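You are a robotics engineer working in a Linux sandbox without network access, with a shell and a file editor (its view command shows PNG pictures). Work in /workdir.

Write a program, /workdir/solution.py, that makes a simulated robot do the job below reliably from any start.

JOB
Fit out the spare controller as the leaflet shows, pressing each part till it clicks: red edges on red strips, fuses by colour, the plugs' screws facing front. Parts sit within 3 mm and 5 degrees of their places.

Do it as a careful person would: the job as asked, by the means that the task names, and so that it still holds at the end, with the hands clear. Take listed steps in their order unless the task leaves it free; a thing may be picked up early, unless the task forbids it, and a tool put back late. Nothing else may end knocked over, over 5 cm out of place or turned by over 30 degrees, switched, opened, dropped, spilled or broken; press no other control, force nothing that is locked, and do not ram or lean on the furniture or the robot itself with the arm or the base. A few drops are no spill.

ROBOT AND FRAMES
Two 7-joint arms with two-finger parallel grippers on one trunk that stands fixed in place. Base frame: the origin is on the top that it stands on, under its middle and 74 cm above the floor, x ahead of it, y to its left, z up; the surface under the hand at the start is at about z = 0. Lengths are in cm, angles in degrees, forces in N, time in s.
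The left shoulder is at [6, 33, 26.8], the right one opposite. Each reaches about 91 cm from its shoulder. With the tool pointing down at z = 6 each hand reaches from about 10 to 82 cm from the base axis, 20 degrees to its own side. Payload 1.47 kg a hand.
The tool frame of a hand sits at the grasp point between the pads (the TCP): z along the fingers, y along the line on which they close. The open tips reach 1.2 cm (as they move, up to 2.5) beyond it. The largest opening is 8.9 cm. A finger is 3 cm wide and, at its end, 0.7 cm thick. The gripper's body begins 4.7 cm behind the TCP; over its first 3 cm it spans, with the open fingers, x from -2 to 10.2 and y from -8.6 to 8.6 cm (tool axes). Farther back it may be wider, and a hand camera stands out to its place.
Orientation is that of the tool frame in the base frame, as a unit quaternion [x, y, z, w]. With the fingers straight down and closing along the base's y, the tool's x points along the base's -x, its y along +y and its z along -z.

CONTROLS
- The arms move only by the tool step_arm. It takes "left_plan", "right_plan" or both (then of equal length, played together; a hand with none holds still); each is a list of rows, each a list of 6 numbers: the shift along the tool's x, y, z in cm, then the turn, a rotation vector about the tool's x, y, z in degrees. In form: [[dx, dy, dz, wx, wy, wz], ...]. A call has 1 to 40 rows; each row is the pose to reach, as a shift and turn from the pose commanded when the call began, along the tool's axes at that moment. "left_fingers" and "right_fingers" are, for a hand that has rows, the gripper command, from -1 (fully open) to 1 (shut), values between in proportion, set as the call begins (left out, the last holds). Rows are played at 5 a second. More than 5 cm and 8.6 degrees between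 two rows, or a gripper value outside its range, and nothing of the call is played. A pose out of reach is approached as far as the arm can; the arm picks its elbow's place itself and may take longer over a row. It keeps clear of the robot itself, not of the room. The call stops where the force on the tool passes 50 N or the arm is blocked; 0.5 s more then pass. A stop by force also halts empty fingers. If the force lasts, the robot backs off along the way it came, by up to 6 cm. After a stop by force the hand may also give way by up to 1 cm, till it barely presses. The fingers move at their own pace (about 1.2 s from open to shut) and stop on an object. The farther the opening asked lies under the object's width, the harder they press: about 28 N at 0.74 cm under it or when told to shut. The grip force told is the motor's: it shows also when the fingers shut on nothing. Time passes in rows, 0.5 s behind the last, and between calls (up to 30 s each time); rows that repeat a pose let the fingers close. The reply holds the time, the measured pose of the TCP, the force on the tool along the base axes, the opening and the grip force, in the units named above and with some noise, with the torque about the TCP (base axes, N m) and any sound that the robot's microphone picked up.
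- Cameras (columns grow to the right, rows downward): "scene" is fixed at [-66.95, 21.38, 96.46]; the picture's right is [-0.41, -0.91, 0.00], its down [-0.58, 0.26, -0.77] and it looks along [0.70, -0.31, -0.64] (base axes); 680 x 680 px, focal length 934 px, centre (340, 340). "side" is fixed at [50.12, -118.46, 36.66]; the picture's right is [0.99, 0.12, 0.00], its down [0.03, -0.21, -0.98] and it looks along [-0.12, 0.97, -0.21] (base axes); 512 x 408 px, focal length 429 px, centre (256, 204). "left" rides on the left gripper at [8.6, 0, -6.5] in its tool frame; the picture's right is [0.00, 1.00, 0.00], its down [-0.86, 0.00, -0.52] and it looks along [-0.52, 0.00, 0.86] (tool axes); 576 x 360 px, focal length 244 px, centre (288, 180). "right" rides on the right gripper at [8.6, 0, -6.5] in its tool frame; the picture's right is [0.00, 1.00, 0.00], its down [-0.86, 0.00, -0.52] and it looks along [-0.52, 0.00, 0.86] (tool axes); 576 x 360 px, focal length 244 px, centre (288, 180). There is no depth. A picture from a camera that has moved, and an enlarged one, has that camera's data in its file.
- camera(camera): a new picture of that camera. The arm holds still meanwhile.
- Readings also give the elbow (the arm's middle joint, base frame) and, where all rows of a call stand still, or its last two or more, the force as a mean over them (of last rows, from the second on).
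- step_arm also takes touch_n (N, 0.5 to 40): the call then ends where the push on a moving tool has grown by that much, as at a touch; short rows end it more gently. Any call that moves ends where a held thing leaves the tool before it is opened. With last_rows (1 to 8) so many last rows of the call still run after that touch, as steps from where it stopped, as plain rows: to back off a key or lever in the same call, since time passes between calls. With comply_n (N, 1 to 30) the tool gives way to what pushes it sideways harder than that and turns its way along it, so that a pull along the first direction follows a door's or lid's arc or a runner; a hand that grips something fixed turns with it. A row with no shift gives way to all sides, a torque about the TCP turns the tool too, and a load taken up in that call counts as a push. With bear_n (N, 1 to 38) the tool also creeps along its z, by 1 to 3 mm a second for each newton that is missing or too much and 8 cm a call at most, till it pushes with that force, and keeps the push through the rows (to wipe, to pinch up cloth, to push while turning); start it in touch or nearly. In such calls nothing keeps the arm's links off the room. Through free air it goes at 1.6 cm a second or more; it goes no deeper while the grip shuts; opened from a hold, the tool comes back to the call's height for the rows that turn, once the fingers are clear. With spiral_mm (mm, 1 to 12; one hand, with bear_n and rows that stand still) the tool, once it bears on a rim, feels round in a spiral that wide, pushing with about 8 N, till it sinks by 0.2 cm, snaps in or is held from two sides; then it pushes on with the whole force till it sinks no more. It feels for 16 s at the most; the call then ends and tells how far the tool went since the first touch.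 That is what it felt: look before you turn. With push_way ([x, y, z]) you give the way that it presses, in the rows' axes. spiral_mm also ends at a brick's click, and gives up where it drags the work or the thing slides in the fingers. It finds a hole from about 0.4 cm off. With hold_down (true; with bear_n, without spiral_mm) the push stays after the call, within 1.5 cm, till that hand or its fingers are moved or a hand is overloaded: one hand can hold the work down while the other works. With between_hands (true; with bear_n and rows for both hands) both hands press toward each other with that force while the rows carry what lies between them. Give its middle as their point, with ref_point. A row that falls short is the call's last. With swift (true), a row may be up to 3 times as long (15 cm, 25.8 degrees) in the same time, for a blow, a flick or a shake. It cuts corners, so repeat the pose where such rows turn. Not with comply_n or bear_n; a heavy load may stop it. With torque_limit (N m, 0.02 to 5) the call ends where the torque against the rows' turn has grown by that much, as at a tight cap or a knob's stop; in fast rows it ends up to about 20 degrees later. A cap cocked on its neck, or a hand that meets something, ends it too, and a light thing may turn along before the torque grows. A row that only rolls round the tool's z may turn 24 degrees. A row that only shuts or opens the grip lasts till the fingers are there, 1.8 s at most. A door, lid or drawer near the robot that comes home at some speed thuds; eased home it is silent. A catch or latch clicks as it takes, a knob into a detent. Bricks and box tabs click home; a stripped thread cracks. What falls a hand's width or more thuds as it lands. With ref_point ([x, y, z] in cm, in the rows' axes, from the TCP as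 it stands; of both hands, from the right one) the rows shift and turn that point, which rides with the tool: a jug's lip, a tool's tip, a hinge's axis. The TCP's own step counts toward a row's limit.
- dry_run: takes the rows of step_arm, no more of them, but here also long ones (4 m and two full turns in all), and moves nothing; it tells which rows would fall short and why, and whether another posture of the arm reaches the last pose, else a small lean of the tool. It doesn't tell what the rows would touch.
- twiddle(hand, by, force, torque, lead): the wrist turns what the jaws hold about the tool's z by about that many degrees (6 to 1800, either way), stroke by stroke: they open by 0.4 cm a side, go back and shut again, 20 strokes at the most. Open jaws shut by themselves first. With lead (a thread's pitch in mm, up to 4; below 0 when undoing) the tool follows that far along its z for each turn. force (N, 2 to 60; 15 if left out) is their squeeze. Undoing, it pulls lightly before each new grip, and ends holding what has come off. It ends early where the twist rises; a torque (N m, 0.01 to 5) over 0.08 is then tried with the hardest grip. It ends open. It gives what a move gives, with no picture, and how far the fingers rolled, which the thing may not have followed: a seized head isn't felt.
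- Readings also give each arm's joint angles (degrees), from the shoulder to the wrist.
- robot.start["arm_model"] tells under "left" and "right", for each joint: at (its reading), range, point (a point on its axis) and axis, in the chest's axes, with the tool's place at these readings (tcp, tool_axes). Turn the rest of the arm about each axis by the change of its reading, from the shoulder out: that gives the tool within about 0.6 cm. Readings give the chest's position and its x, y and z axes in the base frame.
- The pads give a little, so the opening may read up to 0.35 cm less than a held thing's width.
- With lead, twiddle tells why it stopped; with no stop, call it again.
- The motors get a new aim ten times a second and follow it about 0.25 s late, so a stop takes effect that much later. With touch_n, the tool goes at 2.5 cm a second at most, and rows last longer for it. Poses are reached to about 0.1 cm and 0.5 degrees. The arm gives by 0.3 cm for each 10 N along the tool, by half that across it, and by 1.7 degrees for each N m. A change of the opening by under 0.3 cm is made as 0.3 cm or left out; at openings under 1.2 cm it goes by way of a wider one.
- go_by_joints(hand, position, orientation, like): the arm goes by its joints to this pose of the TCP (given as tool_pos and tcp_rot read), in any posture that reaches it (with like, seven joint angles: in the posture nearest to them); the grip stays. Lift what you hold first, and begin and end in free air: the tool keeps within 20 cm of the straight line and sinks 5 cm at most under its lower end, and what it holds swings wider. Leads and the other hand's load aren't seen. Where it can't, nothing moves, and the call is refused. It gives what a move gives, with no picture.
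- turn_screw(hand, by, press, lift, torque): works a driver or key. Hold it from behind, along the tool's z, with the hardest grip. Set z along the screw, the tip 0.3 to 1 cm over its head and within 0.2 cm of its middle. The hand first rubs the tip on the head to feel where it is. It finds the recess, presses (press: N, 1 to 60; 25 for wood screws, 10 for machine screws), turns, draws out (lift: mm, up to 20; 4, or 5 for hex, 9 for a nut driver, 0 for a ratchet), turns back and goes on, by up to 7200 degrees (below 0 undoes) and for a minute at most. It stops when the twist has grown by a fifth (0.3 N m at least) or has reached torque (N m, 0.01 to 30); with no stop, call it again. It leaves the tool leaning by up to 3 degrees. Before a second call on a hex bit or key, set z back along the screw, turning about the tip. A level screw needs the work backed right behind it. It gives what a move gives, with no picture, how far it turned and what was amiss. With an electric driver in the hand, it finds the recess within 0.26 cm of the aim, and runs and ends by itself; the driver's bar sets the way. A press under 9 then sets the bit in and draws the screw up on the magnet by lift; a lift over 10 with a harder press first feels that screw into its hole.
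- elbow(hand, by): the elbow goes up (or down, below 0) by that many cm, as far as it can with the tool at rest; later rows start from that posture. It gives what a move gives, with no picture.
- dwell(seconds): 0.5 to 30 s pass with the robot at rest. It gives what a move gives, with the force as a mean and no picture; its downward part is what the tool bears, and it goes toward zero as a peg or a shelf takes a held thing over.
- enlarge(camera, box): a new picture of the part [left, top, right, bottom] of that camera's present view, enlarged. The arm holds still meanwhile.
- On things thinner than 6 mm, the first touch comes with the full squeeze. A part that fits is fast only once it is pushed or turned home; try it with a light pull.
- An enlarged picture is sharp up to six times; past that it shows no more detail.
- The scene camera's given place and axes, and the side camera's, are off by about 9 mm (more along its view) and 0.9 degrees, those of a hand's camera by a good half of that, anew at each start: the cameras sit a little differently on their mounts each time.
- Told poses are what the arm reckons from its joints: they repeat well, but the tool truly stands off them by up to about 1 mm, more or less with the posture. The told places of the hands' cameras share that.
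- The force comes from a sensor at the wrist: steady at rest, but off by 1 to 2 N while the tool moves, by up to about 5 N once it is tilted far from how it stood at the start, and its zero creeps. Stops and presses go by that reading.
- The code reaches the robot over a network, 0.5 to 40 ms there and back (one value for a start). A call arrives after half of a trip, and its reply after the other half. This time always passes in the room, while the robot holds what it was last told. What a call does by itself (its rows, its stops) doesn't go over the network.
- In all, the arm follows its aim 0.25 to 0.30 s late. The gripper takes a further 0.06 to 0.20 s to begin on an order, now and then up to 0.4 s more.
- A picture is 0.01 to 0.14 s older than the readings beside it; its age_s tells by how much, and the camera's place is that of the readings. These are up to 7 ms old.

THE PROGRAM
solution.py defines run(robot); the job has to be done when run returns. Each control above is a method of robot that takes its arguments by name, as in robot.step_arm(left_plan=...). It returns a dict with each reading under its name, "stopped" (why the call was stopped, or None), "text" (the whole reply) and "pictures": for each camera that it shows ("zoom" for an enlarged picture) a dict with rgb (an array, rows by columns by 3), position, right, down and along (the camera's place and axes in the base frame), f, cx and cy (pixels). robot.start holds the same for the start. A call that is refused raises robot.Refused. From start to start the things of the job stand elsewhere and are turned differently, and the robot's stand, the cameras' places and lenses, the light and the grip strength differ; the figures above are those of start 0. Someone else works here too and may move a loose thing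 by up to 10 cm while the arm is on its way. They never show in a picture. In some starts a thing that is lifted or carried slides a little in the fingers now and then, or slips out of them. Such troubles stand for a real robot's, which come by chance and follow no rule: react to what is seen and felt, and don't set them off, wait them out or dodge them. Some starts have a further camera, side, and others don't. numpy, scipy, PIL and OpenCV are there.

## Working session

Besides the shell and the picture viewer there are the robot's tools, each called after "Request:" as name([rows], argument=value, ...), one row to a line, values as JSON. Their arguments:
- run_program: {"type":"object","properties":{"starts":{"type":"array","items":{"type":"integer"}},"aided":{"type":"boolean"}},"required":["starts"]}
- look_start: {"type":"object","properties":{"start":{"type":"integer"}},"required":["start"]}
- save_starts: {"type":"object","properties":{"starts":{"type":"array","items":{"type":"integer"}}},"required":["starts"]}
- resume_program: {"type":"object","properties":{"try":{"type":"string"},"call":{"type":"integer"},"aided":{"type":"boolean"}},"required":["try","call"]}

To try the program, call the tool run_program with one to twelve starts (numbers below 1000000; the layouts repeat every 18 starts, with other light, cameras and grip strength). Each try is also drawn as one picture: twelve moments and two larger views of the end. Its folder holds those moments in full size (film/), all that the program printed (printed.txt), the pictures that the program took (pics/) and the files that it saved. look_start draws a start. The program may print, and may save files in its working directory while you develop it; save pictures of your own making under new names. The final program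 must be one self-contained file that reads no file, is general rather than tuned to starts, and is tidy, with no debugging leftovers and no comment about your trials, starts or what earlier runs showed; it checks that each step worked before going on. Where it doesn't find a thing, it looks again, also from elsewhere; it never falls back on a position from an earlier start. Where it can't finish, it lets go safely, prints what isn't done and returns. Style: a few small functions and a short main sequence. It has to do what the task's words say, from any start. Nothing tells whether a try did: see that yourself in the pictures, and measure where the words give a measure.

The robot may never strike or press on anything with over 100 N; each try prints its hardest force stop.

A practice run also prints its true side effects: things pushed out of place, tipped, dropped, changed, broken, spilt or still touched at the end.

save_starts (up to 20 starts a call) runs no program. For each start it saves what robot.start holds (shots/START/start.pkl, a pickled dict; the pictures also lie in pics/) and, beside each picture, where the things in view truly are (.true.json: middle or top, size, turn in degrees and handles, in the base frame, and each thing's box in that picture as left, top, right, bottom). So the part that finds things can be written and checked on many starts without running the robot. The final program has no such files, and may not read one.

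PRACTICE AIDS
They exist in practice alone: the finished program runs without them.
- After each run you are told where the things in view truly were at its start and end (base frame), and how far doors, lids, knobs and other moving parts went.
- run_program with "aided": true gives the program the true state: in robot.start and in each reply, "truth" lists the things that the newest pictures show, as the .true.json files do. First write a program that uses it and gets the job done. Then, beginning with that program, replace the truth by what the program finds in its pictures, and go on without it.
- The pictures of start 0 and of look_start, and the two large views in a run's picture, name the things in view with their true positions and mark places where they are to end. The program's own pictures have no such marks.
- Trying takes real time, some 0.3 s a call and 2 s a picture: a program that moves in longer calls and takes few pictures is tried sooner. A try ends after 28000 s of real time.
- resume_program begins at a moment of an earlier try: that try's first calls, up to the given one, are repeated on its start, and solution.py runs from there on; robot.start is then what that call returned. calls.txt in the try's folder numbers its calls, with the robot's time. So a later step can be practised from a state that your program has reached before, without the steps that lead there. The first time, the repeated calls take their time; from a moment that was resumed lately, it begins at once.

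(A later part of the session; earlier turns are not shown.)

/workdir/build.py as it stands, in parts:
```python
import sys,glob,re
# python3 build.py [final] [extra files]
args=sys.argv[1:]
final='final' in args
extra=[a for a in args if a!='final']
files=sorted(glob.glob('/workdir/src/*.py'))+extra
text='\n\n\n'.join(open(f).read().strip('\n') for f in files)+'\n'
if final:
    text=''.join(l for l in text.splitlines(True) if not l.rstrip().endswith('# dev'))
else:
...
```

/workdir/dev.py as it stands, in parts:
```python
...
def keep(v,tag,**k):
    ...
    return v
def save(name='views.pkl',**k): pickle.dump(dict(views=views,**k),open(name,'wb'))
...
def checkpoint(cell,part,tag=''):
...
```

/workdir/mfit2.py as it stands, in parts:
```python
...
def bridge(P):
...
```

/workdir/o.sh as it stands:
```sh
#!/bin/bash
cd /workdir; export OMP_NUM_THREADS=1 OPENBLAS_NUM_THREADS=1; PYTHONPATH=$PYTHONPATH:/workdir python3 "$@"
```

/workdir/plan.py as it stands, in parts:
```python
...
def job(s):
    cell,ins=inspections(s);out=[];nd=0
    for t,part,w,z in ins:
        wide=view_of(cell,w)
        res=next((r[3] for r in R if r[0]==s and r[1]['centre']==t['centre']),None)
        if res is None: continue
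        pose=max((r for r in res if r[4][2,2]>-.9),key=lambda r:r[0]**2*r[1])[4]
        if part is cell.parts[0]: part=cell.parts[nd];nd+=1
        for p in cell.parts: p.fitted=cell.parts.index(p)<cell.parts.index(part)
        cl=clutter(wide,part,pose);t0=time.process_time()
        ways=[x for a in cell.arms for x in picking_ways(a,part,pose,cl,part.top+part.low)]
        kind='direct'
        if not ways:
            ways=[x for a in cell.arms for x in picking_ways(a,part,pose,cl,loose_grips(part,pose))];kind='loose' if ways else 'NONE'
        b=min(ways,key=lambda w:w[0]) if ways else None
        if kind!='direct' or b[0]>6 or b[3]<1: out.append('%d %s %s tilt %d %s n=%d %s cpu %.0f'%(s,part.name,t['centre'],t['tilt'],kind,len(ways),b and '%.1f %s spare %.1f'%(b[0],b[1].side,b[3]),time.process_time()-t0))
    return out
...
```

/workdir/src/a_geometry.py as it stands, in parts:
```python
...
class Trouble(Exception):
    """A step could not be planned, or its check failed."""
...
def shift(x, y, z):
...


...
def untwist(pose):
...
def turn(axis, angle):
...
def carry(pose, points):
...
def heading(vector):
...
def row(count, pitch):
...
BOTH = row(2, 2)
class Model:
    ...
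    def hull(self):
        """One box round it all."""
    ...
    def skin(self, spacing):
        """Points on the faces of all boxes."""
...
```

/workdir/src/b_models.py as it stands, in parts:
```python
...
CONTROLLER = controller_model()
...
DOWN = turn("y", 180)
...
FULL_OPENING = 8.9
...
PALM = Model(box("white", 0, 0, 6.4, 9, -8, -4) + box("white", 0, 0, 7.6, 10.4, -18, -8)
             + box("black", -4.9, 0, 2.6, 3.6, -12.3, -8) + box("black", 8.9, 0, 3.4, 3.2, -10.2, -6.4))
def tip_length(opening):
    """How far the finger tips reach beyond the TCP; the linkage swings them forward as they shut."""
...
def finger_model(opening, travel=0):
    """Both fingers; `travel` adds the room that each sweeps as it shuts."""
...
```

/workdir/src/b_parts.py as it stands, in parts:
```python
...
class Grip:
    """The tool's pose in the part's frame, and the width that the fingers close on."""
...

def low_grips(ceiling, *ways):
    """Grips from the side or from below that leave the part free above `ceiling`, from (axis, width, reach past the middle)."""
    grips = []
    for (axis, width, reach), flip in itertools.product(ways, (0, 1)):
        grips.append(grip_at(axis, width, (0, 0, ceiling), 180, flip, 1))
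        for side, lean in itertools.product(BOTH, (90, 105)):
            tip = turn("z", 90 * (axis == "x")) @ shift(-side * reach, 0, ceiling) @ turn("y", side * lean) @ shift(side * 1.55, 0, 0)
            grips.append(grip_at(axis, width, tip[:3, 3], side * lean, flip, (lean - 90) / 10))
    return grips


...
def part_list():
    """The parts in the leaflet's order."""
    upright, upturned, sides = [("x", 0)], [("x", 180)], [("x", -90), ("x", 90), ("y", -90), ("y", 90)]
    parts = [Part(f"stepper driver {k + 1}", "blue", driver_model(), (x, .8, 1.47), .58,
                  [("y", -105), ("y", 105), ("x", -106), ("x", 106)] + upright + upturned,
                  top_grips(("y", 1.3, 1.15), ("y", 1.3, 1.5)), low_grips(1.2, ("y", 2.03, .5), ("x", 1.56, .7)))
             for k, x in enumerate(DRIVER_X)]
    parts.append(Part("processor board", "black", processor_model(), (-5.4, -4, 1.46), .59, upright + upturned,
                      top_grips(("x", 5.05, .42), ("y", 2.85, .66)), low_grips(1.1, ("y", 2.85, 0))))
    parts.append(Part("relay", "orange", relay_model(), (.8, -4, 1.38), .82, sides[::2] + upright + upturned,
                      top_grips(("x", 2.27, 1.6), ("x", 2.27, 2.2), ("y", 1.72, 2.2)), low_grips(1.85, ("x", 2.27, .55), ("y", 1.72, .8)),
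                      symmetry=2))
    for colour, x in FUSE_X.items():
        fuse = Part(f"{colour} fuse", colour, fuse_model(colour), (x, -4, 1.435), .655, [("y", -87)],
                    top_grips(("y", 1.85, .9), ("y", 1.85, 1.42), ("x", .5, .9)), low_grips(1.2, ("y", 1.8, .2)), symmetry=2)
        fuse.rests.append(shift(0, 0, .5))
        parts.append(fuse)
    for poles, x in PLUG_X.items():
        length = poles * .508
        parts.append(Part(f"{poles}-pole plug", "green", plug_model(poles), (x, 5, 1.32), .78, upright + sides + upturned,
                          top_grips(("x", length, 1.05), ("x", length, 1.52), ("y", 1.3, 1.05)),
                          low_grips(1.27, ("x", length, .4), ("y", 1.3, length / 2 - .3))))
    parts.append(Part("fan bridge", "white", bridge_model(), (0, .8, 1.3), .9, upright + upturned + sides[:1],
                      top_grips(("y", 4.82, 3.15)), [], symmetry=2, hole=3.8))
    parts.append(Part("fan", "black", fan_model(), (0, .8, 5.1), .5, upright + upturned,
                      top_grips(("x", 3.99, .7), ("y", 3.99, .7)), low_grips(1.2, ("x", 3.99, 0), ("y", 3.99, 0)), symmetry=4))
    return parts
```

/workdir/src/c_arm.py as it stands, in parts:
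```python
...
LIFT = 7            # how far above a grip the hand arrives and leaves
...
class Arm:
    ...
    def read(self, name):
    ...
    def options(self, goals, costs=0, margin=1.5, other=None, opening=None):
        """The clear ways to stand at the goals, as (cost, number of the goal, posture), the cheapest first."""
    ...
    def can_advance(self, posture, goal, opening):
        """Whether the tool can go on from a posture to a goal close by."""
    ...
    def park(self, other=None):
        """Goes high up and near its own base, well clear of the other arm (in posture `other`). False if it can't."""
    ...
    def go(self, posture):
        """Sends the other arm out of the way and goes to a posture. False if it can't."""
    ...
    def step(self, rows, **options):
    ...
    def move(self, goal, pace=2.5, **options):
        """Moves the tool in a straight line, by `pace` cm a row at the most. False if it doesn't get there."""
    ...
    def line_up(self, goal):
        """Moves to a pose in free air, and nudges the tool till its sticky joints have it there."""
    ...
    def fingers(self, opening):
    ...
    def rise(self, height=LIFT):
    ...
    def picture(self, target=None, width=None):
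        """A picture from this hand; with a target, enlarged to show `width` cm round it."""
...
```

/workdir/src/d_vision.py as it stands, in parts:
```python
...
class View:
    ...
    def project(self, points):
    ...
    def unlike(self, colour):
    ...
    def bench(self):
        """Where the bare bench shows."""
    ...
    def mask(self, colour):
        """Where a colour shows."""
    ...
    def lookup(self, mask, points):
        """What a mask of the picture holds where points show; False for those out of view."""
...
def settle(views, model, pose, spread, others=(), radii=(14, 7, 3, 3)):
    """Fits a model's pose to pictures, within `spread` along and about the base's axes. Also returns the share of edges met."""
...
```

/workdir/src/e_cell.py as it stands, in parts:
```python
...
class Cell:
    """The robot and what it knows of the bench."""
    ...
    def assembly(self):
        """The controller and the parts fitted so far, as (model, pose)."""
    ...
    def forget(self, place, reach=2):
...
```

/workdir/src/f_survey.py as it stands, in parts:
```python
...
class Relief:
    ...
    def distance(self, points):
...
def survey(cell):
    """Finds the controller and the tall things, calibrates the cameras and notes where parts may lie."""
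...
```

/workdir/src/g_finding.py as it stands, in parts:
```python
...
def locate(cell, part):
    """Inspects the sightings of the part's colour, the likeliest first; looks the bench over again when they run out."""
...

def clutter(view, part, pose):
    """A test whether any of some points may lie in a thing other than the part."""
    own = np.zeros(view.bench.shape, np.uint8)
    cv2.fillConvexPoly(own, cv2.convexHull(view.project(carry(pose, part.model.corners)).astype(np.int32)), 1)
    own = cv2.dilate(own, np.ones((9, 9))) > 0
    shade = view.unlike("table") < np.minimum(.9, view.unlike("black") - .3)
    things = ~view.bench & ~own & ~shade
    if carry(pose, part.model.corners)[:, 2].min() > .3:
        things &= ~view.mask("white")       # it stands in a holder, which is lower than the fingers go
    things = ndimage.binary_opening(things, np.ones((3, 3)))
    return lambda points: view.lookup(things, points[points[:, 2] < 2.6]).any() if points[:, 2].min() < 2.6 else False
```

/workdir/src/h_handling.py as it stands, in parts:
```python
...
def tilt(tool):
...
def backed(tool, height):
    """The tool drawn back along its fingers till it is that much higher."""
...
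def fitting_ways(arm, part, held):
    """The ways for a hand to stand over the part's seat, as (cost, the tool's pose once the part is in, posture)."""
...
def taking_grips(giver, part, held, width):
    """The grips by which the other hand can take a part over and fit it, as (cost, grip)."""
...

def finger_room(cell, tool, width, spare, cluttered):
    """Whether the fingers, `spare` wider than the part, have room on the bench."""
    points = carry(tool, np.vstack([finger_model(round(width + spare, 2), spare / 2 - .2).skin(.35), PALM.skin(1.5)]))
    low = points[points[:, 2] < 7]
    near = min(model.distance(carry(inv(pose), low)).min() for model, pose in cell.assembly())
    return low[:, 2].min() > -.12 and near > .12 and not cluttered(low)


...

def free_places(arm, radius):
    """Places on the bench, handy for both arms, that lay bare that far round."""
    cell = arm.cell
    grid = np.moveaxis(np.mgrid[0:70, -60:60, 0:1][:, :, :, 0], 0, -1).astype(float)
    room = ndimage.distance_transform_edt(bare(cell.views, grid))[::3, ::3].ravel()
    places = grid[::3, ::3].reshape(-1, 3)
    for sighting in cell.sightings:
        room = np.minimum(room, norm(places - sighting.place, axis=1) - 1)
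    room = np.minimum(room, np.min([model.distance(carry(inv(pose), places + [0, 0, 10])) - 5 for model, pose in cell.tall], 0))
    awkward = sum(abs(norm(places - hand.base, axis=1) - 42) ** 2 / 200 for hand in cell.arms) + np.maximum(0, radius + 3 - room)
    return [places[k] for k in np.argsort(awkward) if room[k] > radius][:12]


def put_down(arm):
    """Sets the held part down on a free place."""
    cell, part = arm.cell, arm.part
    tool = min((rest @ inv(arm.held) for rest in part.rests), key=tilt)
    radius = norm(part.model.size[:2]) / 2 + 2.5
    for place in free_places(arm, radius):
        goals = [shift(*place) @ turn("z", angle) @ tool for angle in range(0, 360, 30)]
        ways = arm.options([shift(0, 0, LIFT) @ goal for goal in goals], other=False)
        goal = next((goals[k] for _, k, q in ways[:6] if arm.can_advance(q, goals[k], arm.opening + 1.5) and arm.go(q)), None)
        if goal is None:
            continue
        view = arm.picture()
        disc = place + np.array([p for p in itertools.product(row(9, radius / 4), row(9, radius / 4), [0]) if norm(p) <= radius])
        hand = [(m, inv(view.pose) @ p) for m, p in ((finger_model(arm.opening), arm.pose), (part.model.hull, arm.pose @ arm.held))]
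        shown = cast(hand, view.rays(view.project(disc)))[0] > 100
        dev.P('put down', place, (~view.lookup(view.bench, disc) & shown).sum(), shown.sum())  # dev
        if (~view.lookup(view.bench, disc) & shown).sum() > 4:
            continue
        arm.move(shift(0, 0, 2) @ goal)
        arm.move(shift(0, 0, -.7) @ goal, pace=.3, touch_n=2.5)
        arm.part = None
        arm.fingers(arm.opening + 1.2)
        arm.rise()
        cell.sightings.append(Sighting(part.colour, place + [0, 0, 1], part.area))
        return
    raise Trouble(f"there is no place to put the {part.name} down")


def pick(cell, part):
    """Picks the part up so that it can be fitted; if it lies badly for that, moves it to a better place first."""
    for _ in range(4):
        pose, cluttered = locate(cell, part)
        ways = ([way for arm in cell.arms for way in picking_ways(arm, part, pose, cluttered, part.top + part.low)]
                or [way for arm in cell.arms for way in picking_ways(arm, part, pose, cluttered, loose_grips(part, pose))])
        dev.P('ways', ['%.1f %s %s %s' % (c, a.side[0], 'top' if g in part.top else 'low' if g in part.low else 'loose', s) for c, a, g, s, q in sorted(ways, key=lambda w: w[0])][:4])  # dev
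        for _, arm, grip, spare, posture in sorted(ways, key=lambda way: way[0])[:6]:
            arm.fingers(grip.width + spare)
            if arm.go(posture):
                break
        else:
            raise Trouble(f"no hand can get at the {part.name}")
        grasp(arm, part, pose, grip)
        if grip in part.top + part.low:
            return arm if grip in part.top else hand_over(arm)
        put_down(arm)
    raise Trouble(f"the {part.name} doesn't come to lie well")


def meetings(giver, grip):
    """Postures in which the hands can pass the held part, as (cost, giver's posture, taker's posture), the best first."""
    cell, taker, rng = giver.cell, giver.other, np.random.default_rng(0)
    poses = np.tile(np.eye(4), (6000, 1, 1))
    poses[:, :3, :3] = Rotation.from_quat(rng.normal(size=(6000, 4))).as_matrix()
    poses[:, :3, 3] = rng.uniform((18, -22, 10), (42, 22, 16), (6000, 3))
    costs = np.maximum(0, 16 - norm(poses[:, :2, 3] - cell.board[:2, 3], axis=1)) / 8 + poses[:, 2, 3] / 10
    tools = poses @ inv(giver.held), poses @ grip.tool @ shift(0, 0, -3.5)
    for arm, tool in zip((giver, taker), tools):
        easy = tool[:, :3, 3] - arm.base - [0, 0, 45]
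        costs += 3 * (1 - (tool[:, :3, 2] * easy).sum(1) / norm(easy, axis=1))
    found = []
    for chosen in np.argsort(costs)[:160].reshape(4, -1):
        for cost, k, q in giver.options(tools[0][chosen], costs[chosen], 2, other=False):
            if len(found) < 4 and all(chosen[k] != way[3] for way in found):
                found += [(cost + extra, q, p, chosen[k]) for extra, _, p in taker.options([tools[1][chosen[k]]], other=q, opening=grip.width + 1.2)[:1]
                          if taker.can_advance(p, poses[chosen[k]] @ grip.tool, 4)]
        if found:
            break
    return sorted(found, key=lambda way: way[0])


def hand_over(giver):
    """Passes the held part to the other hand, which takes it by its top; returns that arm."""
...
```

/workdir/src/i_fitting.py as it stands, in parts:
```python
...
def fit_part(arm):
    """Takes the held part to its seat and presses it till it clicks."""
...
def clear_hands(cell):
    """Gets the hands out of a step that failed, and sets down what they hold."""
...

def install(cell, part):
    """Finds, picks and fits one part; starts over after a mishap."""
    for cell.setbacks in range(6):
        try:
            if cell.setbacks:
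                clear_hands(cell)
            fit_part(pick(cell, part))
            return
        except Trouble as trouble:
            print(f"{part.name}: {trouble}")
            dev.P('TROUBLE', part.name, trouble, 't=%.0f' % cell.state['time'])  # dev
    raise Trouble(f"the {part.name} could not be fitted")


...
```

View /workdir/v/a.png

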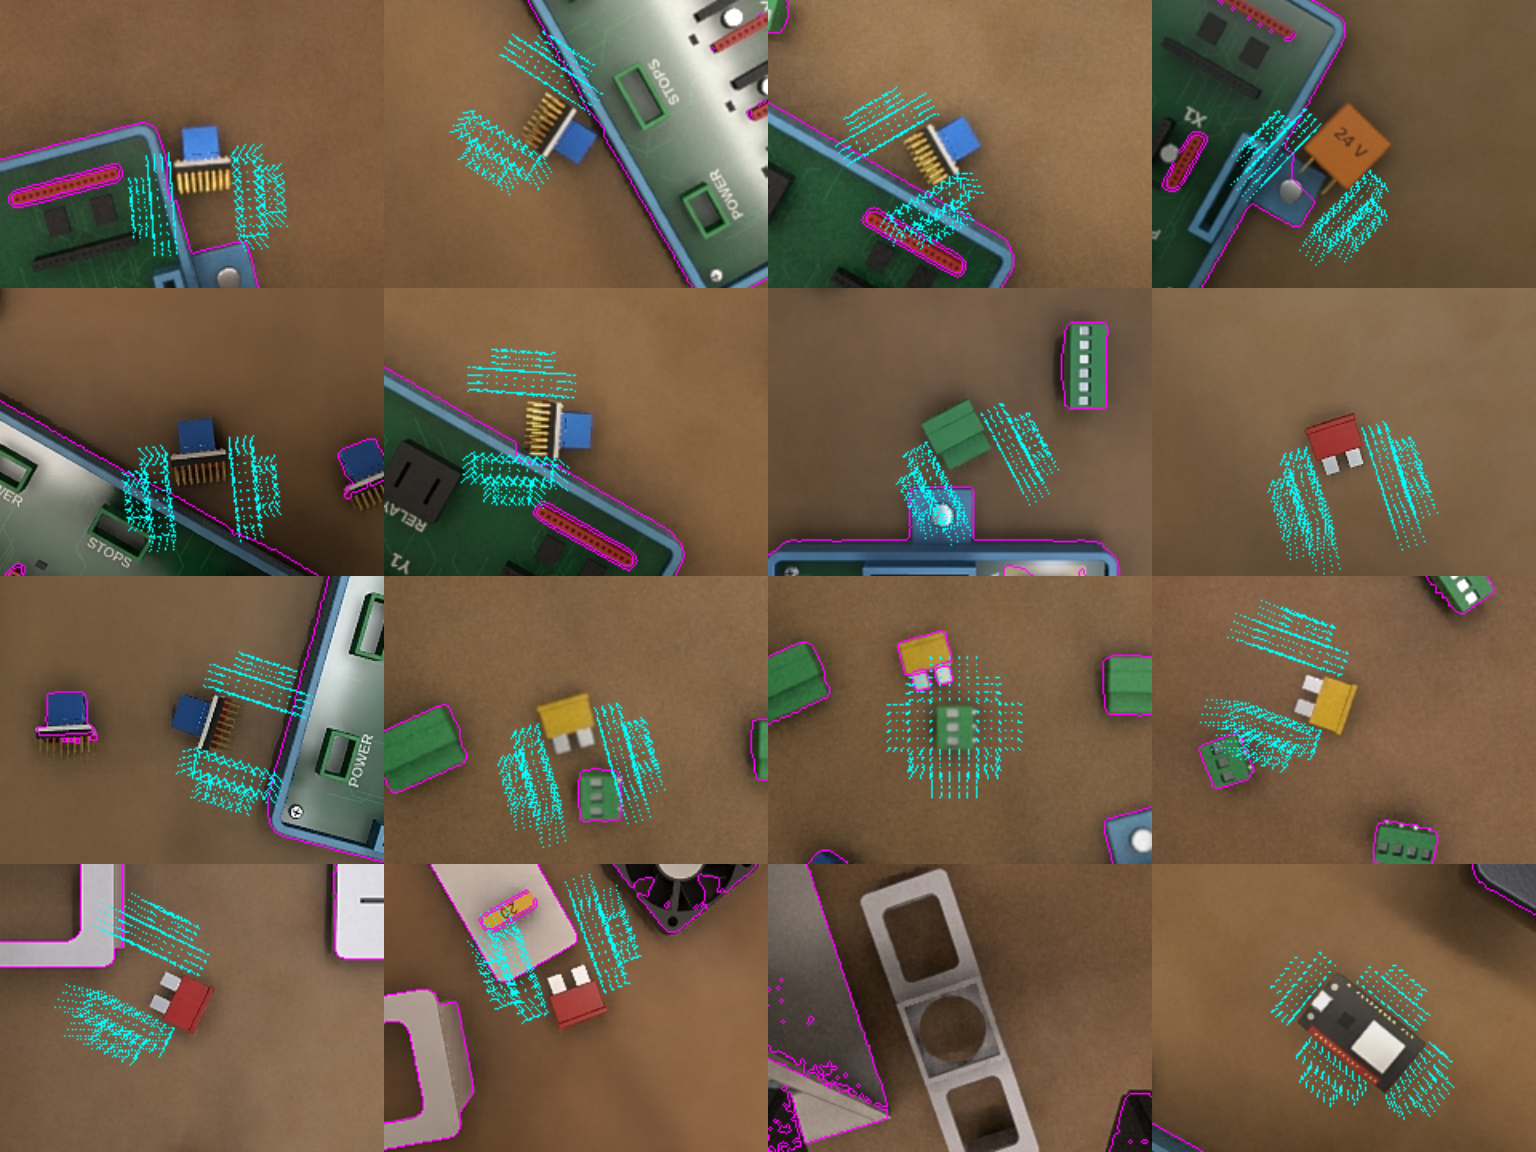

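```bash
cd /workdir; python3 - <<'E'
p='src/h_handling.py';s=open(p).read()
old=s[s.index("def finger_room("):s.index("def free_places(")]
new='''def finger_room(cell, tool, width, cluttered):
    """How much wider than the part the fingers have room to be on the bench; 0 if too little."""
    for spare in (1.4, 1, .6):
        points = carry(tool, np.vstack([finger_model(round(width + spare, 1), spare / 2 - .2).skin(.35), PALM.skin(1.5)]))
        low = points[points[:, 2] < 7]
        if low[:, 2].min() > -.3 and not cluttered(low) and all(model.distance(carry(inv(pose), low)).min() > .12 for model, pose in cell.assembly()):
            return spare
    return 0


def pinch(points, tips):
    """The middle and width of what fingers with their tips at a pose close on; None if a small error would change that."""
    x, y, z = carry(inv(tips), points).T
    surely, maybe = y[(abs(x) < 1.3) & (z < -.12)], y[(abs(x) < 1.8) & (z < .15)]
    if len(surely) and np.ptp(maybe) - np.ptp(surely) < .2 and 1 < np.ptp(maybe) < FULL_OPENING - 2:
        return (maybe.max() + maybe.min()) / 2, np.ptp(maybe)
    return None


def loose_grips(part, pose):
    """Grips that only serve to shift a part: across any level axis, leaning, off its middle or high up."""
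    middle, points, grips = carry(pose, part.model.middle), carry(pose, part.model.skin(.15)), []
    usual = [abs(grip.tool[:3, 1]).argmax() for grip in part.top + part.low]
    level = [axis for axis in range(3) if abs(pose[2, axis]) < .3]
    heights = {max(0, middle[2] - .8), max(0, points[:, 2].max() - .9)}
    for axis, lean, cant, aside, height in itertools.product(level, row(7, 18), (0, 15, -15), row(7, .6), heights):
        tips = shift(*middle[:2], 0) @ turn("z", heading(pose[:3, axis]) + 90) @ shift(aside, 0, 0) @ turn("x", cant) @ turn("y", lean) @ DOWN
        tips = shift(0, 0, height + 1.55 * abs(tips[2, 0]) + (part.model.size[axis] / 2 + 1) * abs(tips[2, 1])) @ tips
        centre, width = pinch(points, tips) or (0, 0)
        if width:
            cost = abs(lean) / 25 + abs(cant) / 8 + abs(aside + np.sin(np.radians(lean))) + (axis not in usual) + (height - min(heights))
            grips += [Grip(inv(pose) @ tips @ shift(0, centre, -tip_length(width)) @ turn("z", flip), width, cost) for flip in (0, 180)]
    return grips


def picking_ways(cell, part, pose, cluttered, grips):
    """The ways to pick a part up by one of the grips, as (cost, arm, grip, opening, posture), the best first."""
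    spares = [finger_room(cell, pose @ grip.tool, grip.width, cluttered) for grip in grips]
    roomy = [(grip, grip.width + spare, grip.cost + 2 * (1.4 - spare)) for grip, spare in zip(grips, spares) if spare]
    if not roomy:
        return []
    (grips, openings, costs), ways = zip(*roomy), []
    for arm in cell.arms:
        postures = {}
        for cost, k, q in arm.options([backed(pose @ grip.tool, LIFT) for grip in grips], costs, .8, False, min(openings)):
            if k not in postures and len(postures) < 8 and arm.can_advance(q, pose @ grips[k].tool, openings[k]):
                postures[k] = cost, q
        for k, (cost, q) in postures.items():
            grip, held = grips[k], inv(grips[k].tool)
            onward = fitting_ways(arm, part, held) if grip in part.top else taking_grips(arm, part, held, grip.width) if grip in part.low else [[0]]
            ways += [(cost + way[0], arm, grip, openings[k], q) for way in onward[:1]]
    return sorted(ways, key=lambda way: way[0])


def grasp(arm, part, pose, grip):
    """From above the grip, checks that the part is still there, goes down, shuts the fingers on it and lifts it."""
    arm.move(backed(pose @ grip.tool, 4.5))
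    view = arm.picture(carry(pose, part.model.middle), 1.5 + 1.5 * norm(part.model.size))
    dev.keep(view, 'hover', part=part.name, pose=pose)  # dev
    others = [(finger_model(arm.opening), arm.pose), arm.cell.assembly()[0]]
    seen, share = settle([view], part.model, pose, [.2, .2, .03, 1, 1, 3], others, (20, 10, 5, 3, 3))
    dev.P('hover', arm.side, untwist(inv(pose) @ seen).round(2), 'share %.2f' % share, 'tilt %.0f' % tilt(arm.pose))  # dev
    if share < .33:
        raise Trouble(f"the {part.name} is no longer where it was")
    lowest = carry(seen @ grip.tool, finger_model(grip.width).corners)[:, 2].min()
    tool = shift(0, 0, max(0, -lowest)) @ seen @ grip.tool
    arm.line_up(backed(tool, 2.5))
    if lowest < .12:
        arm.move(backed(tool, -.35), pace=.25, touch_n=2)
        dev.P('table at', carry(arm.pose, finger_model(arm.opening).corners)[:, 2].min())  # dev
        arm.move(shift(0, 0, .07) @ arm.target)
    else:
        arm.move(tool, pace=.5, touch_n=4)
    if norm((tool - arm.pose)[:3, 3]) > .4:
        raise Trouble(f"the fingers met something beside the {part.name}")
    arm.fingers(0)
    dev.P('grasp', arm.opening, grip.width, arm.read('finger_force'), arm.read('wrist_force'))  # dev
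    if abs(arm.opening - grip.width + .1) > (.3 if grip in part.top + part.low else .35 * grip.width):
        arm.fingers(grip.width + .7)
        raise Trouble(f"the fingers missed the {part.name}")
    arm.part, arm.held = part, inv(arm.pose) @ seen
    arm.cell.forget(carry(seen, part.model.middle))
    arm.move(backed(arm.target, LIFT), pace=1.5)


'''
s=s.replace(old,new)
s=s.replace('''def put_down(arm):
    """Sets the held part down on a free place."""
    cell, part = arm.cell, arm.part
    tool = min((rest @ inv(arm.held) for rest in part.rests), key=tilt)
''','''def put_down(arm, former=None):
    """Sets the held part down on a free place: lying as in its former pose, or else as suits the hand."""
    cell, part = arm.cell, arm.part
    rests = part.rests if former is None else [shift(*-carry(former, part.model.middle)[:2], 0) @ former]
    tool = min((rest @ inv(arm.held) for rest in rests), key=tilt)
''')
s=s.replace('''        arm.fingers(arm.opening + 1.2)
        arm.rise()
        cell.sightings''','''        arm.fingers(min(arm.opening + 1.5, FULL_OPENING))
        arm.move(backed(arm.target, LIFT), pace=1.5)
        cell.sightings''')
old=s[s.index("def pick(cell"):s.index("def meetings(")]
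new='''def take(part, pose, ways):
    """Picks the part up in the first of the ways that a hand can get to. Returns that arm and its grip."""
    dev.P('ways', ['%.1f %s %s %.1f' % (c, a.side[0], 'top' if g in part.top else 'low' if g in part.low else 'loose', o - g.width) for c, a, g, o, q in ways][:4])  # dev
    for _, arm, grip, opening, posture in ways[:8]:
        arm.fingers(opening)
        if arm.go(posture):
            grasp(arm, part, pose, grip)
            return arm, grip
    raise Trouble(f"no hand can get at the {part.name}")


def relocate(cell, part, pose, cluttered):
    """Moves a part to a free place."""
    arm, _ = take(part, pose, picking_ways(cell, part, pose, cluttered, loose_grips(part, pose)))
    put_down(arm, pose)


def pick(cell, part):
    """Picks the part up so that it can be fitted; if it lies badly for that, moves it to a better place first."""
    for _ in range(4):
        pose, cluttered = locate(cell, part)
        ways = picking_ways(cell, part, pose, cluttered, [grip for grip in part.top + part.low if tilt(pose @ grip.tool) < 33])
        if ways:
            arm, grip = take(part, pose, ways)
            return arm if grip in part.top else hand_over(arm)
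        relocate(cell, part, pose, cluttered)
    raise Trouble(f"the {part.name} doesn't come to lie well")


'''
s=s.replace(old,new)
open(p,'w').write(s)

p='src/b_parts.py';s=open(p).read()
s=s.replace("def low_grips(ceiling, *ways):","def low_grips(ceiling, *ways, leans=(90, 105)):")
s=s.replace("itertools.product(BOTH, (90, 105))","itertools.product(BOTH, leans)")
s=s.replace("flip, (lean - 90) / 10))","flip, (lean - leans[0]) / 10))")
s=s.replace('''low_grips(1.2, ("y", 1.8, .2)), symmetry=2)''','''low_grips(1.2, ("y", 1.8, .2), leans=[87]), symmetry=2)''')
open(p,'w').write(s)

p='src/g_finding.py';s=open(p).read()
old=s[s.index("def clutter("):]
new='''def clutter(view, part, pose):
    """A test whether any of some points may lie in a thing other than the part and the controller."""
    known = np.zeros(view.bench.shape, np.uint8)
    for corners in (carry(pose, part.model.corners), *carry(view.arm.cell.board, CONTROLLER.corners).reshape(-1, 8, 3)):
        cv2.fillConvexPoly(known, cv2.convexHull(view.project(corners).astype(np.int32)), 1)
    shade = view.unlike("table") < np.minimum(.9, view.unlike("black") - .3)
    things, white = ~view.bench & ~shade & (cv2.dilate(known, np.ones((9, 9))) == 0), view.mask("white")
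    if carry(pose, part.model.corners)[:, 2].min() > .3:
        things &= ~white        # it stands in a holder, which is lower than the fingers go
    layers = [(ndimage.binary_opening(mask, np.ones((3, 3))), height) for mask, height in ((things, 2.6), (things & white, 4.4))]
    return lambda points: any((view.lookup(mask, points) & (points[:, 2] < height)).any() for mask, height in layers)
'''
s=s.replace(old,new)
open(p,'w').write(s)

p='src/i_fitting.py';s=open(p).read()
old=s[s.index("def install("):]
new='''def uncover(cell, bridge):
    """Moves the fan bridge away if it stands astride the controller or right beside it."""
    pose, cluttered = locate(cell, bridge)
    if CONTROLLER.hull.distance(carry(inv(cell.board) @ pose, bridge.model.skin(1)) * [1, 1, 0]).min() < 1:
        relocate(cell, bridge, pose, cluttered)


def install(cell, part):
    fit_part(pick(cell, part))


def persist(step, cell, part):
    """Does a step with a part; starts it over after a mishap."""
    for cell.setbacks in range(6):
        try:
            if cell.setbacks:
                clear_hands(cell)
            return step(cell, part)
        except Trouble as trouble:
            print(f"{part.name}: {trouble}")
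            dev.P('TROUBLE', part.name, trouble, 't=%.0f' % cell.state['time'])  # dev
    raise Trouble(f"the {part.name} could not be handled")


def run(robot):
    cell = Cell(robot)
    try:
        survey(cell)
        persist(uncover, cell, next(part for part in cell.parts if part.name == "fan bridge"))
        for part in cell.parts:
            dev.checkpoint(cell, part)  # dev
            persist(install, cell, part)
    except Trouble as trouble:
        print(f"Stopped: {trouble}. Not fitted:", ", ".join(part.name for part in cell.parts if not part.fitted))
    finally:  # dev
        dev.save(board=cell.board)  # dev
    try:
        clear_hands(cell)
        for arm in cell.arms:
            arm.park()
    except Trouble as trouble:
        print(f"While leaving: {trouble}")
'''
s=s.replace(old,new)
open(p,'w').write(s)

s=open('plan.py').read()
s=s.replace("ways=[x for a in cell.arms for x in picking_ways(a,part,pose,cl,part.top+part.low)]","ways=picking_ways(cell,part,pose,cl,[g for g in part.top+part.low if tilt(pose@g.tool)<33])")
s=s.replace("ways=[x for a in cell.arms for x in picking_ways(a,part,pose,cl,loose_grips(part,pose))]","ways=picking_ways(cell,part,pose,cl,loose_grips(part,pose))")
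s=s.replace("b[3]<1:","b[3]-b[2].width<.9:").replace("spare %.1f'%(b[0],b[1].side,b[3])","w %.1f spare %.1f tilt %.0f gc %.1f'%(b[0],b[1].side,b[2].width,b[3]-b[2].width,tilt(pose@b[2].tool),b[2].cost)")
open('plan.py','w').write(s)
E
time ./o.sh plan.py
```

```text
0 relay [10.3, 2.7, 0.9] tilt 90 loose n=16 2.2 right w 2.3 spare 1.4 tilt 18 gc 1.0 cpu 16
1 4-pole plug [27.9, -26.4, 0.7] tilt 90 loose n=16 1.2 left w 2.0 spare 1.4 tilt 0 gc 0.6 cpu 19
2 stepper driver 3 [28.8, -2.8, 0.7] tilt 105 loose n=16 0.5 left w 2.0 spare 1.4 tilt 0 gc 0.0 cpu 9

4 stepper driver 1 [6.7, -20.4, 0.7] tilt 105 loose n=16 2.6 left w 2.0 spare 1.4 tilt 0 gc 1.2 cpu 3
4 yellow fuse [47.2, -26.3, 0.2] tilt 87 loose n=16 0.4 right w 1.9 spare 1.4 tilt 0 gc 0.0 cpu 1
4 3-pole plug [45.1, -24.8, 1.1] tilt 0 loose n=16 0.9 right w 1.4 spare 1.4 tilt 0 gc 0.6 cpu 6

6 stepper driver 2 [18.6, -13.4, 0.7] tilt 105 loose n=16 3.1 left w 2.5 spare 1.4 tilt 0 gc 2.2 cpu 13
6 yellow fuse [47.2, -30.1, 0.2] tilt 87 loose n=16 0.8 right w 1.9 spare 1.4 tilt 0 gc 0.0 cpu 2
6 fan bridge [67.6, -16.9, 2.2] tilt 0 loose n=8 2.4 right w 4.8 spare 1.4 tilt 18 gc 2.2 cpu 11
6 processor board [6.0, 6.4, 0.7] tilt 0 loose n=16 1.7 right w 2.9 spare 1.4 tilt 36 gc 1.5 cpu 6
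7 red fuse [19.8, -39.8, 0.2] tilt 87 loose n=9 2.5 right w 1.8 spare 1.4 tilt 36 gc 1.5 cpu 1
7 stepper driver 2 [26.7, -2.5, 0.7] tilt 105 loose n=16 3.1 left w 2.5 spare 1.4 tilt 0 gc 2.8 cpu 13
7 stepper driver 3 [8.5, 8.9, 0.7] tilt 105 loose n=16 0.8 right w 2.1 spare 1.4 tilt 0 gc 0.0 cpu 9
7 stepper driver 5 [8.3, 21.6, 0.7] tilt 105 loose n=16 2.0 right w 2.0 spare 1.4 tilt 18 gc 1.0 cpu 2
8 fan [14.3, -24.1, 0.8] tilt 0 loose n=16 1.2 left w 4.0 spare 1.4 tilt 18 gc 1.0 cpu 4
9 fan [14.7, -41.2, 0.8] tilt 0 loose n=8 3.0 right w 4.0 spare 1.4 tilt 36 gc 1.5 cpu 17
9 stepper driver 1 [19.8, -8.4, 0.7] tilt 105 loose n=16 1.5 left w 2.0 spare 1.4 tilt 0 gc 1.2 cpu 12
10 fan [14.9, -39.2, 0.8] tilt 0 loose n=16 2.3 left w 4.0 spare 1.4 tilt 36 gc 1.5 cpu 14
10 red fuse [37.6, -38.9, 0.2] tilt 87 loose n=10 0.8 right w 1.9 spare 1.4 tilt 0 gc 0.0 cpu 1
10 stepper driver 3 [9.7, -0.4, 0.7] tilt 105 loose n=16 2.7 left w 2.5 spare 1.4 tilt 36 gc 2.5 cpu 3
11 fan [12.9, -22.8, 0.8] tilt 0 loose n=16 1.4 left w 4.0 spare 1.4 tilt 18 gc 1.0 cpu 6
12 4-pole plug [40.3, -39.2, 1.1] tilt 0 direct n=6 2.7 right w 2.0 spare 0.6 tilt 1 gc 0.0 cpu 0
13 relay [26.2, -1.9, 0.9] tilt 90 loose n=16 2.9 left w 3.2 spare 1.4 tilt 0 gc 2.4 cpu 18
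14 stepper driver 1 [9.5, -3.5, 0.7] tilt 105 loose n=16 1.8 left w 2.0 spare 1.4 tilt 36 gc 1.5 cpu 7
15 fan [15.2, -26.0, 0.8] tilt 0 loose n=16 1.8 left w 4.0 spare 1.4 tilt 18 gc 1.6 cpu 3
15 red fuse [20.8, -23.6, 0.2] tilt 87 loose n=10 2.4 left w 1.9 spare 1.4 tilt 36 gc 2.0 cpu 0
15 stepper driver 2 [27.4, 6.8, 0.7] tilt 105 loose n=16 1.6 right w 2.1 spare 1.4 tilt 0 gc 1.2 cpu 11
15 stepper driver 5 [6.3, 8.2, 0.7] tilt 105 loose n=16 2.9 right w 2.5 spare 1.4 tilt 36 gc 2.5 cpu 10

17 stepper driver 1 [20.4, -10.4, 0.7] tilt 105 loose n=16 3.1 left w 2.5 spare 1.4 tilt 0 gc 2.8 cpu 12
17 processor board [13.2, -1.9, 0.7] tilt 0 loose n=16 1.7 right w 5.1 spare 1.4 tilt 18 gc 1.0 cpu 11
real	3m6.474s
user	5m48.087s
sys	0m2.649s
```

```bash
cd /workdir; python3 build.py
cat > brief.sh <<'E'
#!/bin/bash
# brief.sh RUNPREFIX : one line per start + troubles
for d in /workdir/runs/$1_*; do echo "## $(basename $d) fitted $(grep -c '^FITTED.*True' $d/dbg.txt) spirals $(grep -c 'spiral_mm' $d/dbg.txt) putdowns $(grep -c '^put down' $d/dbg.txt)"; grep -e '^TROUBLE' -e BUMP -e '^FLIP' -e 'thud' -e 'left the tool' -e '^lookout' $d/dbg.txt | cut -c1-${W:-170} | uniq -w 60 | head -${N:-12}; grep -A12 Traceback $d/printed.txt | tail -6; done
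E
chmod +x brief.sh
```

```text
1471 lines
```

Request:
run_program(starts=[0,8,6,15,7,13], aided=true)

```text
start 0: the program ran to its end; ended at 1219 s after 809 calls; force stops 0; side effects: none; picture: runs/035_start0/film.png
truly, at the start (base frame, cm): stepper driver middle [27.2, -33.1, 0.7], turned 84.0 degrees; stepper driver middle [43.8, -23.6, 0.7], turned 151.0 degrees; stepper driver middle [22.8, -1.5, 0.7], turned 107.0 degrees; stepper driver middle [20.5, -27.1, 0.7], turned -97.0 degrees; stepper driver middle [20.3, 20.1, 0.7], turned 130.0 degrees; processor board middle [37.1, -7.0, 0.7], turned 48.0 degrees; relay middle [10.3, 2.7, 0.9], turned 160.0 degrees; red fuse middle [53.1, -37.1, 1.4], turned -74.0 degrees; yellow fuse middle [52.0, -33.2, 1.4], turned -74.0 degrees; small terminal plug middle [44.6, -29.8, 0.7], turned 1.0 degrees; medium terminal plug middle [43.1, -13.9, 1.1], turned -44.0 degrees; large terminal plug middle [47.9, -26.6, 1.1], turned -54.0 degrees; fan bridge middle [72.6, -30.2, 2.2], turned -107.0 degrees; fan middle [41.0, -37.4, 0.8], turned -138.0 degrees; controller leaflet middle [56.4, -1.9, 13.3], turned -54.0 degrees; fuse holder middle [52.5, -35.1, 0.6], turned -74.0 degrees
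truly, at the end (base frame, cm): stepper driver middle [28.0, -14.7, 2.6], turned -45.0 degrees; stepper driver middle [25.9, -12.8, 2.6], turned -45.0 degrees; stepper driver middle [31.9, -18.7, 2.6], turned -46.0 degrees; stepper driver middle [29.9, -16.7, 2.6], turned -44.0 degrees; stepper driver middle [33.9, -20.7, 2.6], turned -45.0 degrees; processor board middle [22.7, -16.3, 2.1], turned -45.0 degrees; relay middle [27.1, -20.7, 3.0], turned -46.0 degrees; red fuse middle [29.8, -23.4, 2.4], turned -45.0 degrees; yellow fuse middle [31.8, -25.4, 2.4], turned -45.0 degrees; small terminal plug middle [28.9, -9.8, 2.4], turned -46.0 degrees; medium terminal plug middle [32.3, -13.2, 2.4], turned -45.0 degrees; large terminal plug middle [36.4, -17.3, 2.4], turned -45.0 degrees; fan bridge middle [29.9, -16.7, 3.4], turned -45.0 degrees; fan middle [29.9, -16.7, 5.8], turned -135.0 degrees

start 8: the program ran to its end; ended at 1339 s after 860 calls; force stops 1, the hardest at 50 N; side effects: none; picture: runs/035_start8/film.png
truly, at the start (base frame, cm): stepper driver middle [31.0, 14.4, 0.7], turned -90.0 degrees; stepper driver middle [31.7, 5.8, 0.7], turned -146.0 degrees; stepper driver middle [41.3, -7.4, 0.7], turned -157.0 degrees; stepper driver middle [42.2, 16.6, 0.7], turned -115.0 degrees; stepper driver middle [42.9, 28.6, 0.7], turned -49.0 degrees; processor board middle [38.5, 4.7, 0.7], turned 4.0 degrees; relay middle [34.2, 21.1, 0.9], turned -105.0 degrees; red fuse middle [18.8, -49.4, 0.2], turned 16.0 degrees; yellow fuse middle [42.1, -31.8, 0.2], turned 78.0 degrees; small terminal plug middle [34.5, -28.9, 1.1], turned -101.0 degrees; medium terminal plug middle [39.4, -25.4, 1.1], turned -116.0 degrees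; large terminal plug middle [42.2, -14.8, 0.7], turned -107.0 degrees; fan bridge middle [28.1, -18.0, 2.2], turned 174.0 degrees; fan middle [14.3, -24.1, 0.8], turned 20.0 degrees; controller leaflet middle [57.4, -13.0, 13.3], turned -90.0 degrees; fuse holder middle [30.5, -44.5, 0.6], turned -90.0 degrees
truly, at the end (base frame, cm): stepper driver middle [29.3, -13.0, 2.6], turned -89.0 degrees; stepper driver middle [29.3, -7.4, 2.6], turned -90.0 degrees; stepper driver middle [29.3, -10.2, 2.6], turned -90.0 degrees; stepper driver middle [29.3, -15.8, 2.6], turned -90.0 degrees; stepper driver middle [29.3, -18.6, 2.6], turned -91.0 degrees; processor board middle [24.5, -7.6, 2.1], turned -90.0 degrees; relay middle [24.5, -13.8, 3.0], turned 91.0 degrees; red fuse middle [24.5, -17.6, 2.4], turned 91.0 degrees; yellow fuse middle [24.5, -20.4, 2.4], turned -90.0 degrees; small terminal plug middle [33.5, -7.4, 2.4], turned -91.0 degrees; medium terminal plug middle [33.5, -12.2, 2.4], turned -89.0 degrees; large terminal plug middle [33.5, -18.0, 2.4], turned -90.0 degrees; fan bridge middle [29.3, -13.0, 3.4], turned -90.0 degrees; fan middle [29.3, -13.0, 5.8], turned 0.0 degrees; whale rib middle [19.5, 46.7, 5.1], turned 0.0 degrees; fuse holder middle [30.5, -44.5, 0.6], turned -90.0 degrees

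start 6: the program ran to its end; ended at 1423 s after 988 calls; force stops 0; side effects: cb bridge is still touched; picture: runs/035_start6/film.png
truly, at the start (base frame, cm): stepper driver middle [18.6, -13.4, 0.7], turned -145.0 degrees; stepper driver middle [3.9, 15.9, 0.7], turned -121.0 degrees; stepper driver middle [16.8, -0.9, 0.7], turned -7.0 degrees; stepper driver middle [34.8, -31.4, 0.7], turned 175.0 degrees; stepper driver middle [50.4, -15.4, 0.7], turned -155.0 degrees; processor board middle [6.0, 6.4, 0.7], turned -153.0 degrees; relay middle [24.7, 18.3, 0.9], turned -135.0 degrees; red fuse middle [46.8, -48.2, 1.4], turned -75.0 degrees; yellow fuse middle [47.2, -30.1, 0.2], turned -19.0 degrees; small terminal plug middle [50.5, -28.2, 1.1], turned -72.0 degrees; medium terminal plug middle [44.3, -25.1, 1.1], turned -10.0 degrees; large terminal plug middle [42.8, -34.8, 1.1], turned -55.0 degrees; fan bridge middle [67.6, -16.9, 2.2], turned -131.0 degrees; fan middle [63.0, -38.7, 0.8], turned 84.0 degrees; controller leaflet middle [51.2, 4.7, 13.3], turned -42.0 degrees; fuse holder middle [46.2, -46.3, 0.6], turned -75.0 degrees
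truly, at the end (base frame, cm): stepper driver middle [26.0, -12.8, 2.6], turned -45.0 degrees; stepper driver middle [33.9, -20.7, 2.6], turned -45.0 degrees; stepper driver middle [31.9, -18.7, 2.6], turned -45.0 degrees; stepper driver middle [29.9, -16.7, 2.6], turned -45.0 degrees; stepper driver middle [27.9, -14.8, 2.6], turned -45.0 degrees; processor board middle [22.7, -16.3, 2.1], turned -45.0 degrees; relay middle [27.1, -20.7, 3.0], turned -45.0 degrees; red fuse middle [29.8, -23.4, 2.4], turned -45.0 degrees; yellow fuse middle [31.7, -25.4, 2.4], turned 135.0 degrees; small terminal plug middle [28.9, -9.8, 2.4], turned -45.0 degrees; medium terminal plug middle [32.3, -13.2, 2.4], turned -45.0 degrees; large terminal plug middle [36.4, -17.3, 2.4], turned -45.0 degrees; fan bridge middle [36.0, -56.9, 9.1], turned 0.0 degrees; fan middle [63.0, -38.7, 0.8], turned 84.0 degrees; fuse holder middle [46.2, -46.3, 0.6], turned -75.0 degrees; belt idler middle [61.9, -56.2, 0.6], turned -45.0 degrees
fan bridge: there is no place to put the fan bridge down
fan bridge: there is no place to put the fan bridge down
fan bridge: there is no place to put the fan bridge down
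fan bridge: there is no place to put the fan bridge down
fan bridge: there is no place to put the fan bridge down
fan bridge: there is no place to put the fan bridge down
Stopped: the fan bridge could not be handled. Not fitted: fan bridge, fan
While leaving: there is no place to put the fan bridge down

start 15: the program ran to its end; ended at 1311 s after 888 calls; force stops 0; side effects: none; picture: runs/035_start15/film.png
truly, at the start (base frame, cm): stepper driver middle [6.3, 8.2, 0.7], turned 130.0 degrees; stepper driver middle [25.9, 25.2, 0.7], turned 23.0 degrees; stepper driver middle [27.4, 6.8, 0.7], turned 36.0 degrees; stepper driver middle [29.9, 0.8, 0.7], turned 53.0 degrees; stepper driver middle [28.1, 17.5, 0.7], turned -69.0 degrees; processor board middle [28.3, 40.5, 0.7], turned -94.0 degrees; relay middle [38.2, 41.0, 0.9], turned 64.0 degrees; red fuse middle [20.8, -23.6, 0.2], turned -100.0 degrees; yellow fuse middle [21.2, -27.2, 1.4], turned -91.0 degrees; small terminal plug middle [10.1, -12.5, 1.1], turned -65.0 degrees; medium terminal plug middle [29.6, -5.1, 1.1], turned -107.0 degrees; large terminal plug middle [31.8, -9.8, 1.1], turned -102.0 degrees; fan bridge middle [33.0, -26.9, 2.2], turned -20.0 degrees; fan middle [15.2, -26.0, 0.8], turned -171.0 degrees; controller leaflet middle [50.5, 9.6, 13.3], turned -89.0 degrees; fuse holder middle [21.2, -29.2, 0.6], turned -91.0 degrees
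truly, at the end (base frame, cm): stepper driver middle [19.3, 4.2, 2.6], turned -90.0 degrees; stepper driver middle [19.3, 1.4, 2.6], turned -90.0 degrees; stepper driver middle [19.3, 9.8, 2.6], turned -89.0 degrees; stepper driver middle [19.3, 7.0, 2.6], turned -90.0 degrees; stepper driver middle [19.3, 12.6, 2.6], turned -90.0 degrees; processor board middle [14.5, 12.5, 2.1], turned -90.0 degrees; relay middle [14.5, 6.2, 3.0], turned 90.0 degrees; red fuse middle [14.5, 2.4, 2.4], turned -89.0 degrees; yellow fuse middle [14.5, -0.4, 2.4], turned -90.0 degrees; small terminal plug middle [23.5, 12.6, 2.4], turned -89.0 degrees; medium terminal plug middle [23.5, 7.8, 2.4], turned -90.0 degrees; large terminal plug middle [23.5, 2.0, 2.4], turned -91.0 degrees; fan bridge middle [19.3, 7.0, 3.4], turned 90.0 degrees; fan middle [19.3, 7.0, 5.8], turned -180.0 degrees; grooved wheel middle [24.7, -45.9, 0.7], turned -90.0 degrees; belt idler middle [19.2, -43.5, 0.6], turned -90.0 degrees
red fuse: the fingers missed the red fuse

start 7: the program ran to its end; ended at 1173 s after 792 calls; force stops 0; side effects: none; picture: runs/035_start7/film.png
truly, at the start (base frame, cm): stepper driver middle [21.7, 25.0, 0.7], turned 123.0 degrees; stepper driver middle [26.7, -2.5, 0.7], turned 117.0 degrees; stepper driver middle [8.3, 21.6, 0.7], turned -66.0 degrees; stepper driver middle [8.5, 8.9, 0.7], turned 144.0 degrees; stepper driver middle [28.3, -22.0, 0.7], turned -167.0 degrees; processor board middle [24.9, 29.7, 0.7], turned 178.0 degrees; relay middle [31.6, 10.5, 0.9], turned -124.0 degrees; red fuse middle [19.8, -39.8, 0.2], turned -82.0 degrees; yellow fuse middle [20.7, -32.1, 1.4], turned -113.0 degrees; small terminal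 plug middle [27.8, -12.3, 1.1], turned -105.0 degrees; medium terminal plug middle [21.9, -19.3, 0.7], turned 62.0 degrees; large terminal plug middle [13.4, -18.2, 1.1], turned -73.0 degrees; fan bridge middle [42.4, -35.3, 2.2], turned 174.0 degrees; fan middle [30.8, -47.0, 0.8], turned -136.0 degrees; controller leaflet middle [49.0, -2.8, 13.3], turned -92.0 degrees; fuse holder middle [19.9, -33.9, 0.6], turned -113.0 degrees
truly, at the end (base frame, cm): stepper driver middle [19.3, -8.6, 2.6], turned -91.0 degrees; stepper driver middle [19.3, 2.6, 2.6], turned -90.0 degrees; stepper driver middle [19.3, -0.2, 2.6], turned -90.0 degrees; stepper driver middle [19.3, -5.8, 2.6], turned -90.0 degrees; stepper driver middle [19.3, -2.9, 2.7], turned -90.0 degrees; processor board middle [14.5, 2.4, 2.1], turned -90.0 degrees; relay middle [14.5, -3.8, 3.0], turned 90.0 degrees; red fuse middle [14.5, -7.6, 2.4], turned 90.0 degrees; yellow fuse middle [20.7, -32.1, 1.4], turned -113.0 degrees; small terminal plug middle [27.8, -12.3, 1.1], turned -105.0 degrees; medium terminal plug middle [21.9, -19.3, 0.7], turned 62.0 degrees; large terminal plug middle [13.4, -18.2, 1.1], turned -73.0 degrees; fan bridge middle [42.4, -35.3, 2.2], turned 174.0 degrees; fan middle [30.8, -47.0, 0.8], turned -136.0 degrees; fuse holder middle [19.9, -33.9, 0.6], turned -113.0 degrees; belt idler middle [19.2, -53.5, 0.6], turned -90.0 degrees
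red fuse: the hands find no way to pass the red fuse
yellow fuse: no hand can get at the yellow fuse
yellow fuse: no hand can get at the yellow fuse
yellow fuse: no hand can get at the yellow fuse
yellow fuse: no hand can get at the yellow fuse
yellow fuse: no hand can get at the yellow fuse
yellow fuse: no hand can get at the yellow fuse
Stopped: the yellow fuse could not be handled. Not fitted: yellow fuse, 3-pole plug, 4-pole plug, 6-pole plug, fan bridge, fan

start 13: the program ran to its end; ended at 1384 s after 927 calls; force stops 0; side effects: none; picture: runs/035_start13/film.png
truly, at the start (base frame, cm): stepper driver middle [46.6, -3.0, 0.7], turned -169.0 degrees; stepper driver middle [13.4, -14.2, 0.7], turned 20.0 degrees; stepper driver middle [32.3, 5.8, 0.7], turned 102.0 degrees; stepper driver middle [36.6, 15.9, 0.7], turned -102.0 degrees; stepper driver middle [38.8, 0.6, 0.7], turned -127.0 degrees; processor board middle [42.0, 22.3, 0.7], turned 110.0 degrees; relay middle [26.2, -1.9, 0.9], turned -104.0 degrees; red fuse middle [24.4, -54.9, 0.2], turned -56.0 degrees; yellow fuse middle [32.6, -42.8, 1.4], turned -86.0 degrees; small terminal plug middle [23.1, -32.3, 1.1], turned -116.0 degrees; medium terminal plug middle [20.3, -27.1, 1.1], turned -102.0 degrees; large terminal plug middle [43.0, -23.9, 1.1], turned -72.0 degrees; fan bridge middle [42.4, -38.5, 2.2], turned -101.0 degrees; fan middle [38.2, -56.8, 0.8], turned 176.0 degrees; controller leaflet middle [60.9, -14.4, 13.3], turned -93.0 degrees; fuse holder middle [32.7, -44.8, 0.6], turned -86.0 degrees
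truly, at the end (base frame, cm): stepper driver middle [29.3, -13.0, 2.6], turned -90.0 degrees; stepper driver middle [29.3, -7.4, 2.6], turned -90.0 degrees; stepper driver middle [29.3, -15.8, 2.6], turned -90.0 degrees; stepper driver middle [29.3, -18.6, 2.6], turned -90.0 degrees; stepper driver middle [29.3, -10.2, 2.6], turned -90.0 degrees; processor board middle [24.5, -7.6, 2.3], turned -90.0 degrees; relay middle [24.5, -13.8, 3.0], turned -90.0 degrees; red fuse middle [24.5, -17.6, 2.4], turned 91.0 degrees; yellow fuse middle [24.5, -20.4, 2.4], turned -90.0 degrees; small terminal plug middle [33.5, -7.4, 2.4], turned -90.0 degrees; medium terminal plug middle [33.5, -12.2, 2.4], turned -91.0 degrees; large terminal plug middle [33.5, -18.0, 2.4], turned -90.0 degrees; fan bridge middle [29.3, -13.0, 3.4], turned -90.0 degrees; fan middle [29.3, -13.0, 5.8], turned -90.0 degrees; whale rib middle [19.5, 46.7, 5.1], turned 0.0 degrees; whale rib middle [12.0, 46.0, 3.5], turned 0.0 degrees
relay: the relay slipped out of the fingers
4-pole plug: no hand can get at the 4-pole plug
4-pole plug: no hand can get at the 4-pole plug
4-pole plug: no hand can get at the 4-pole plug
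```

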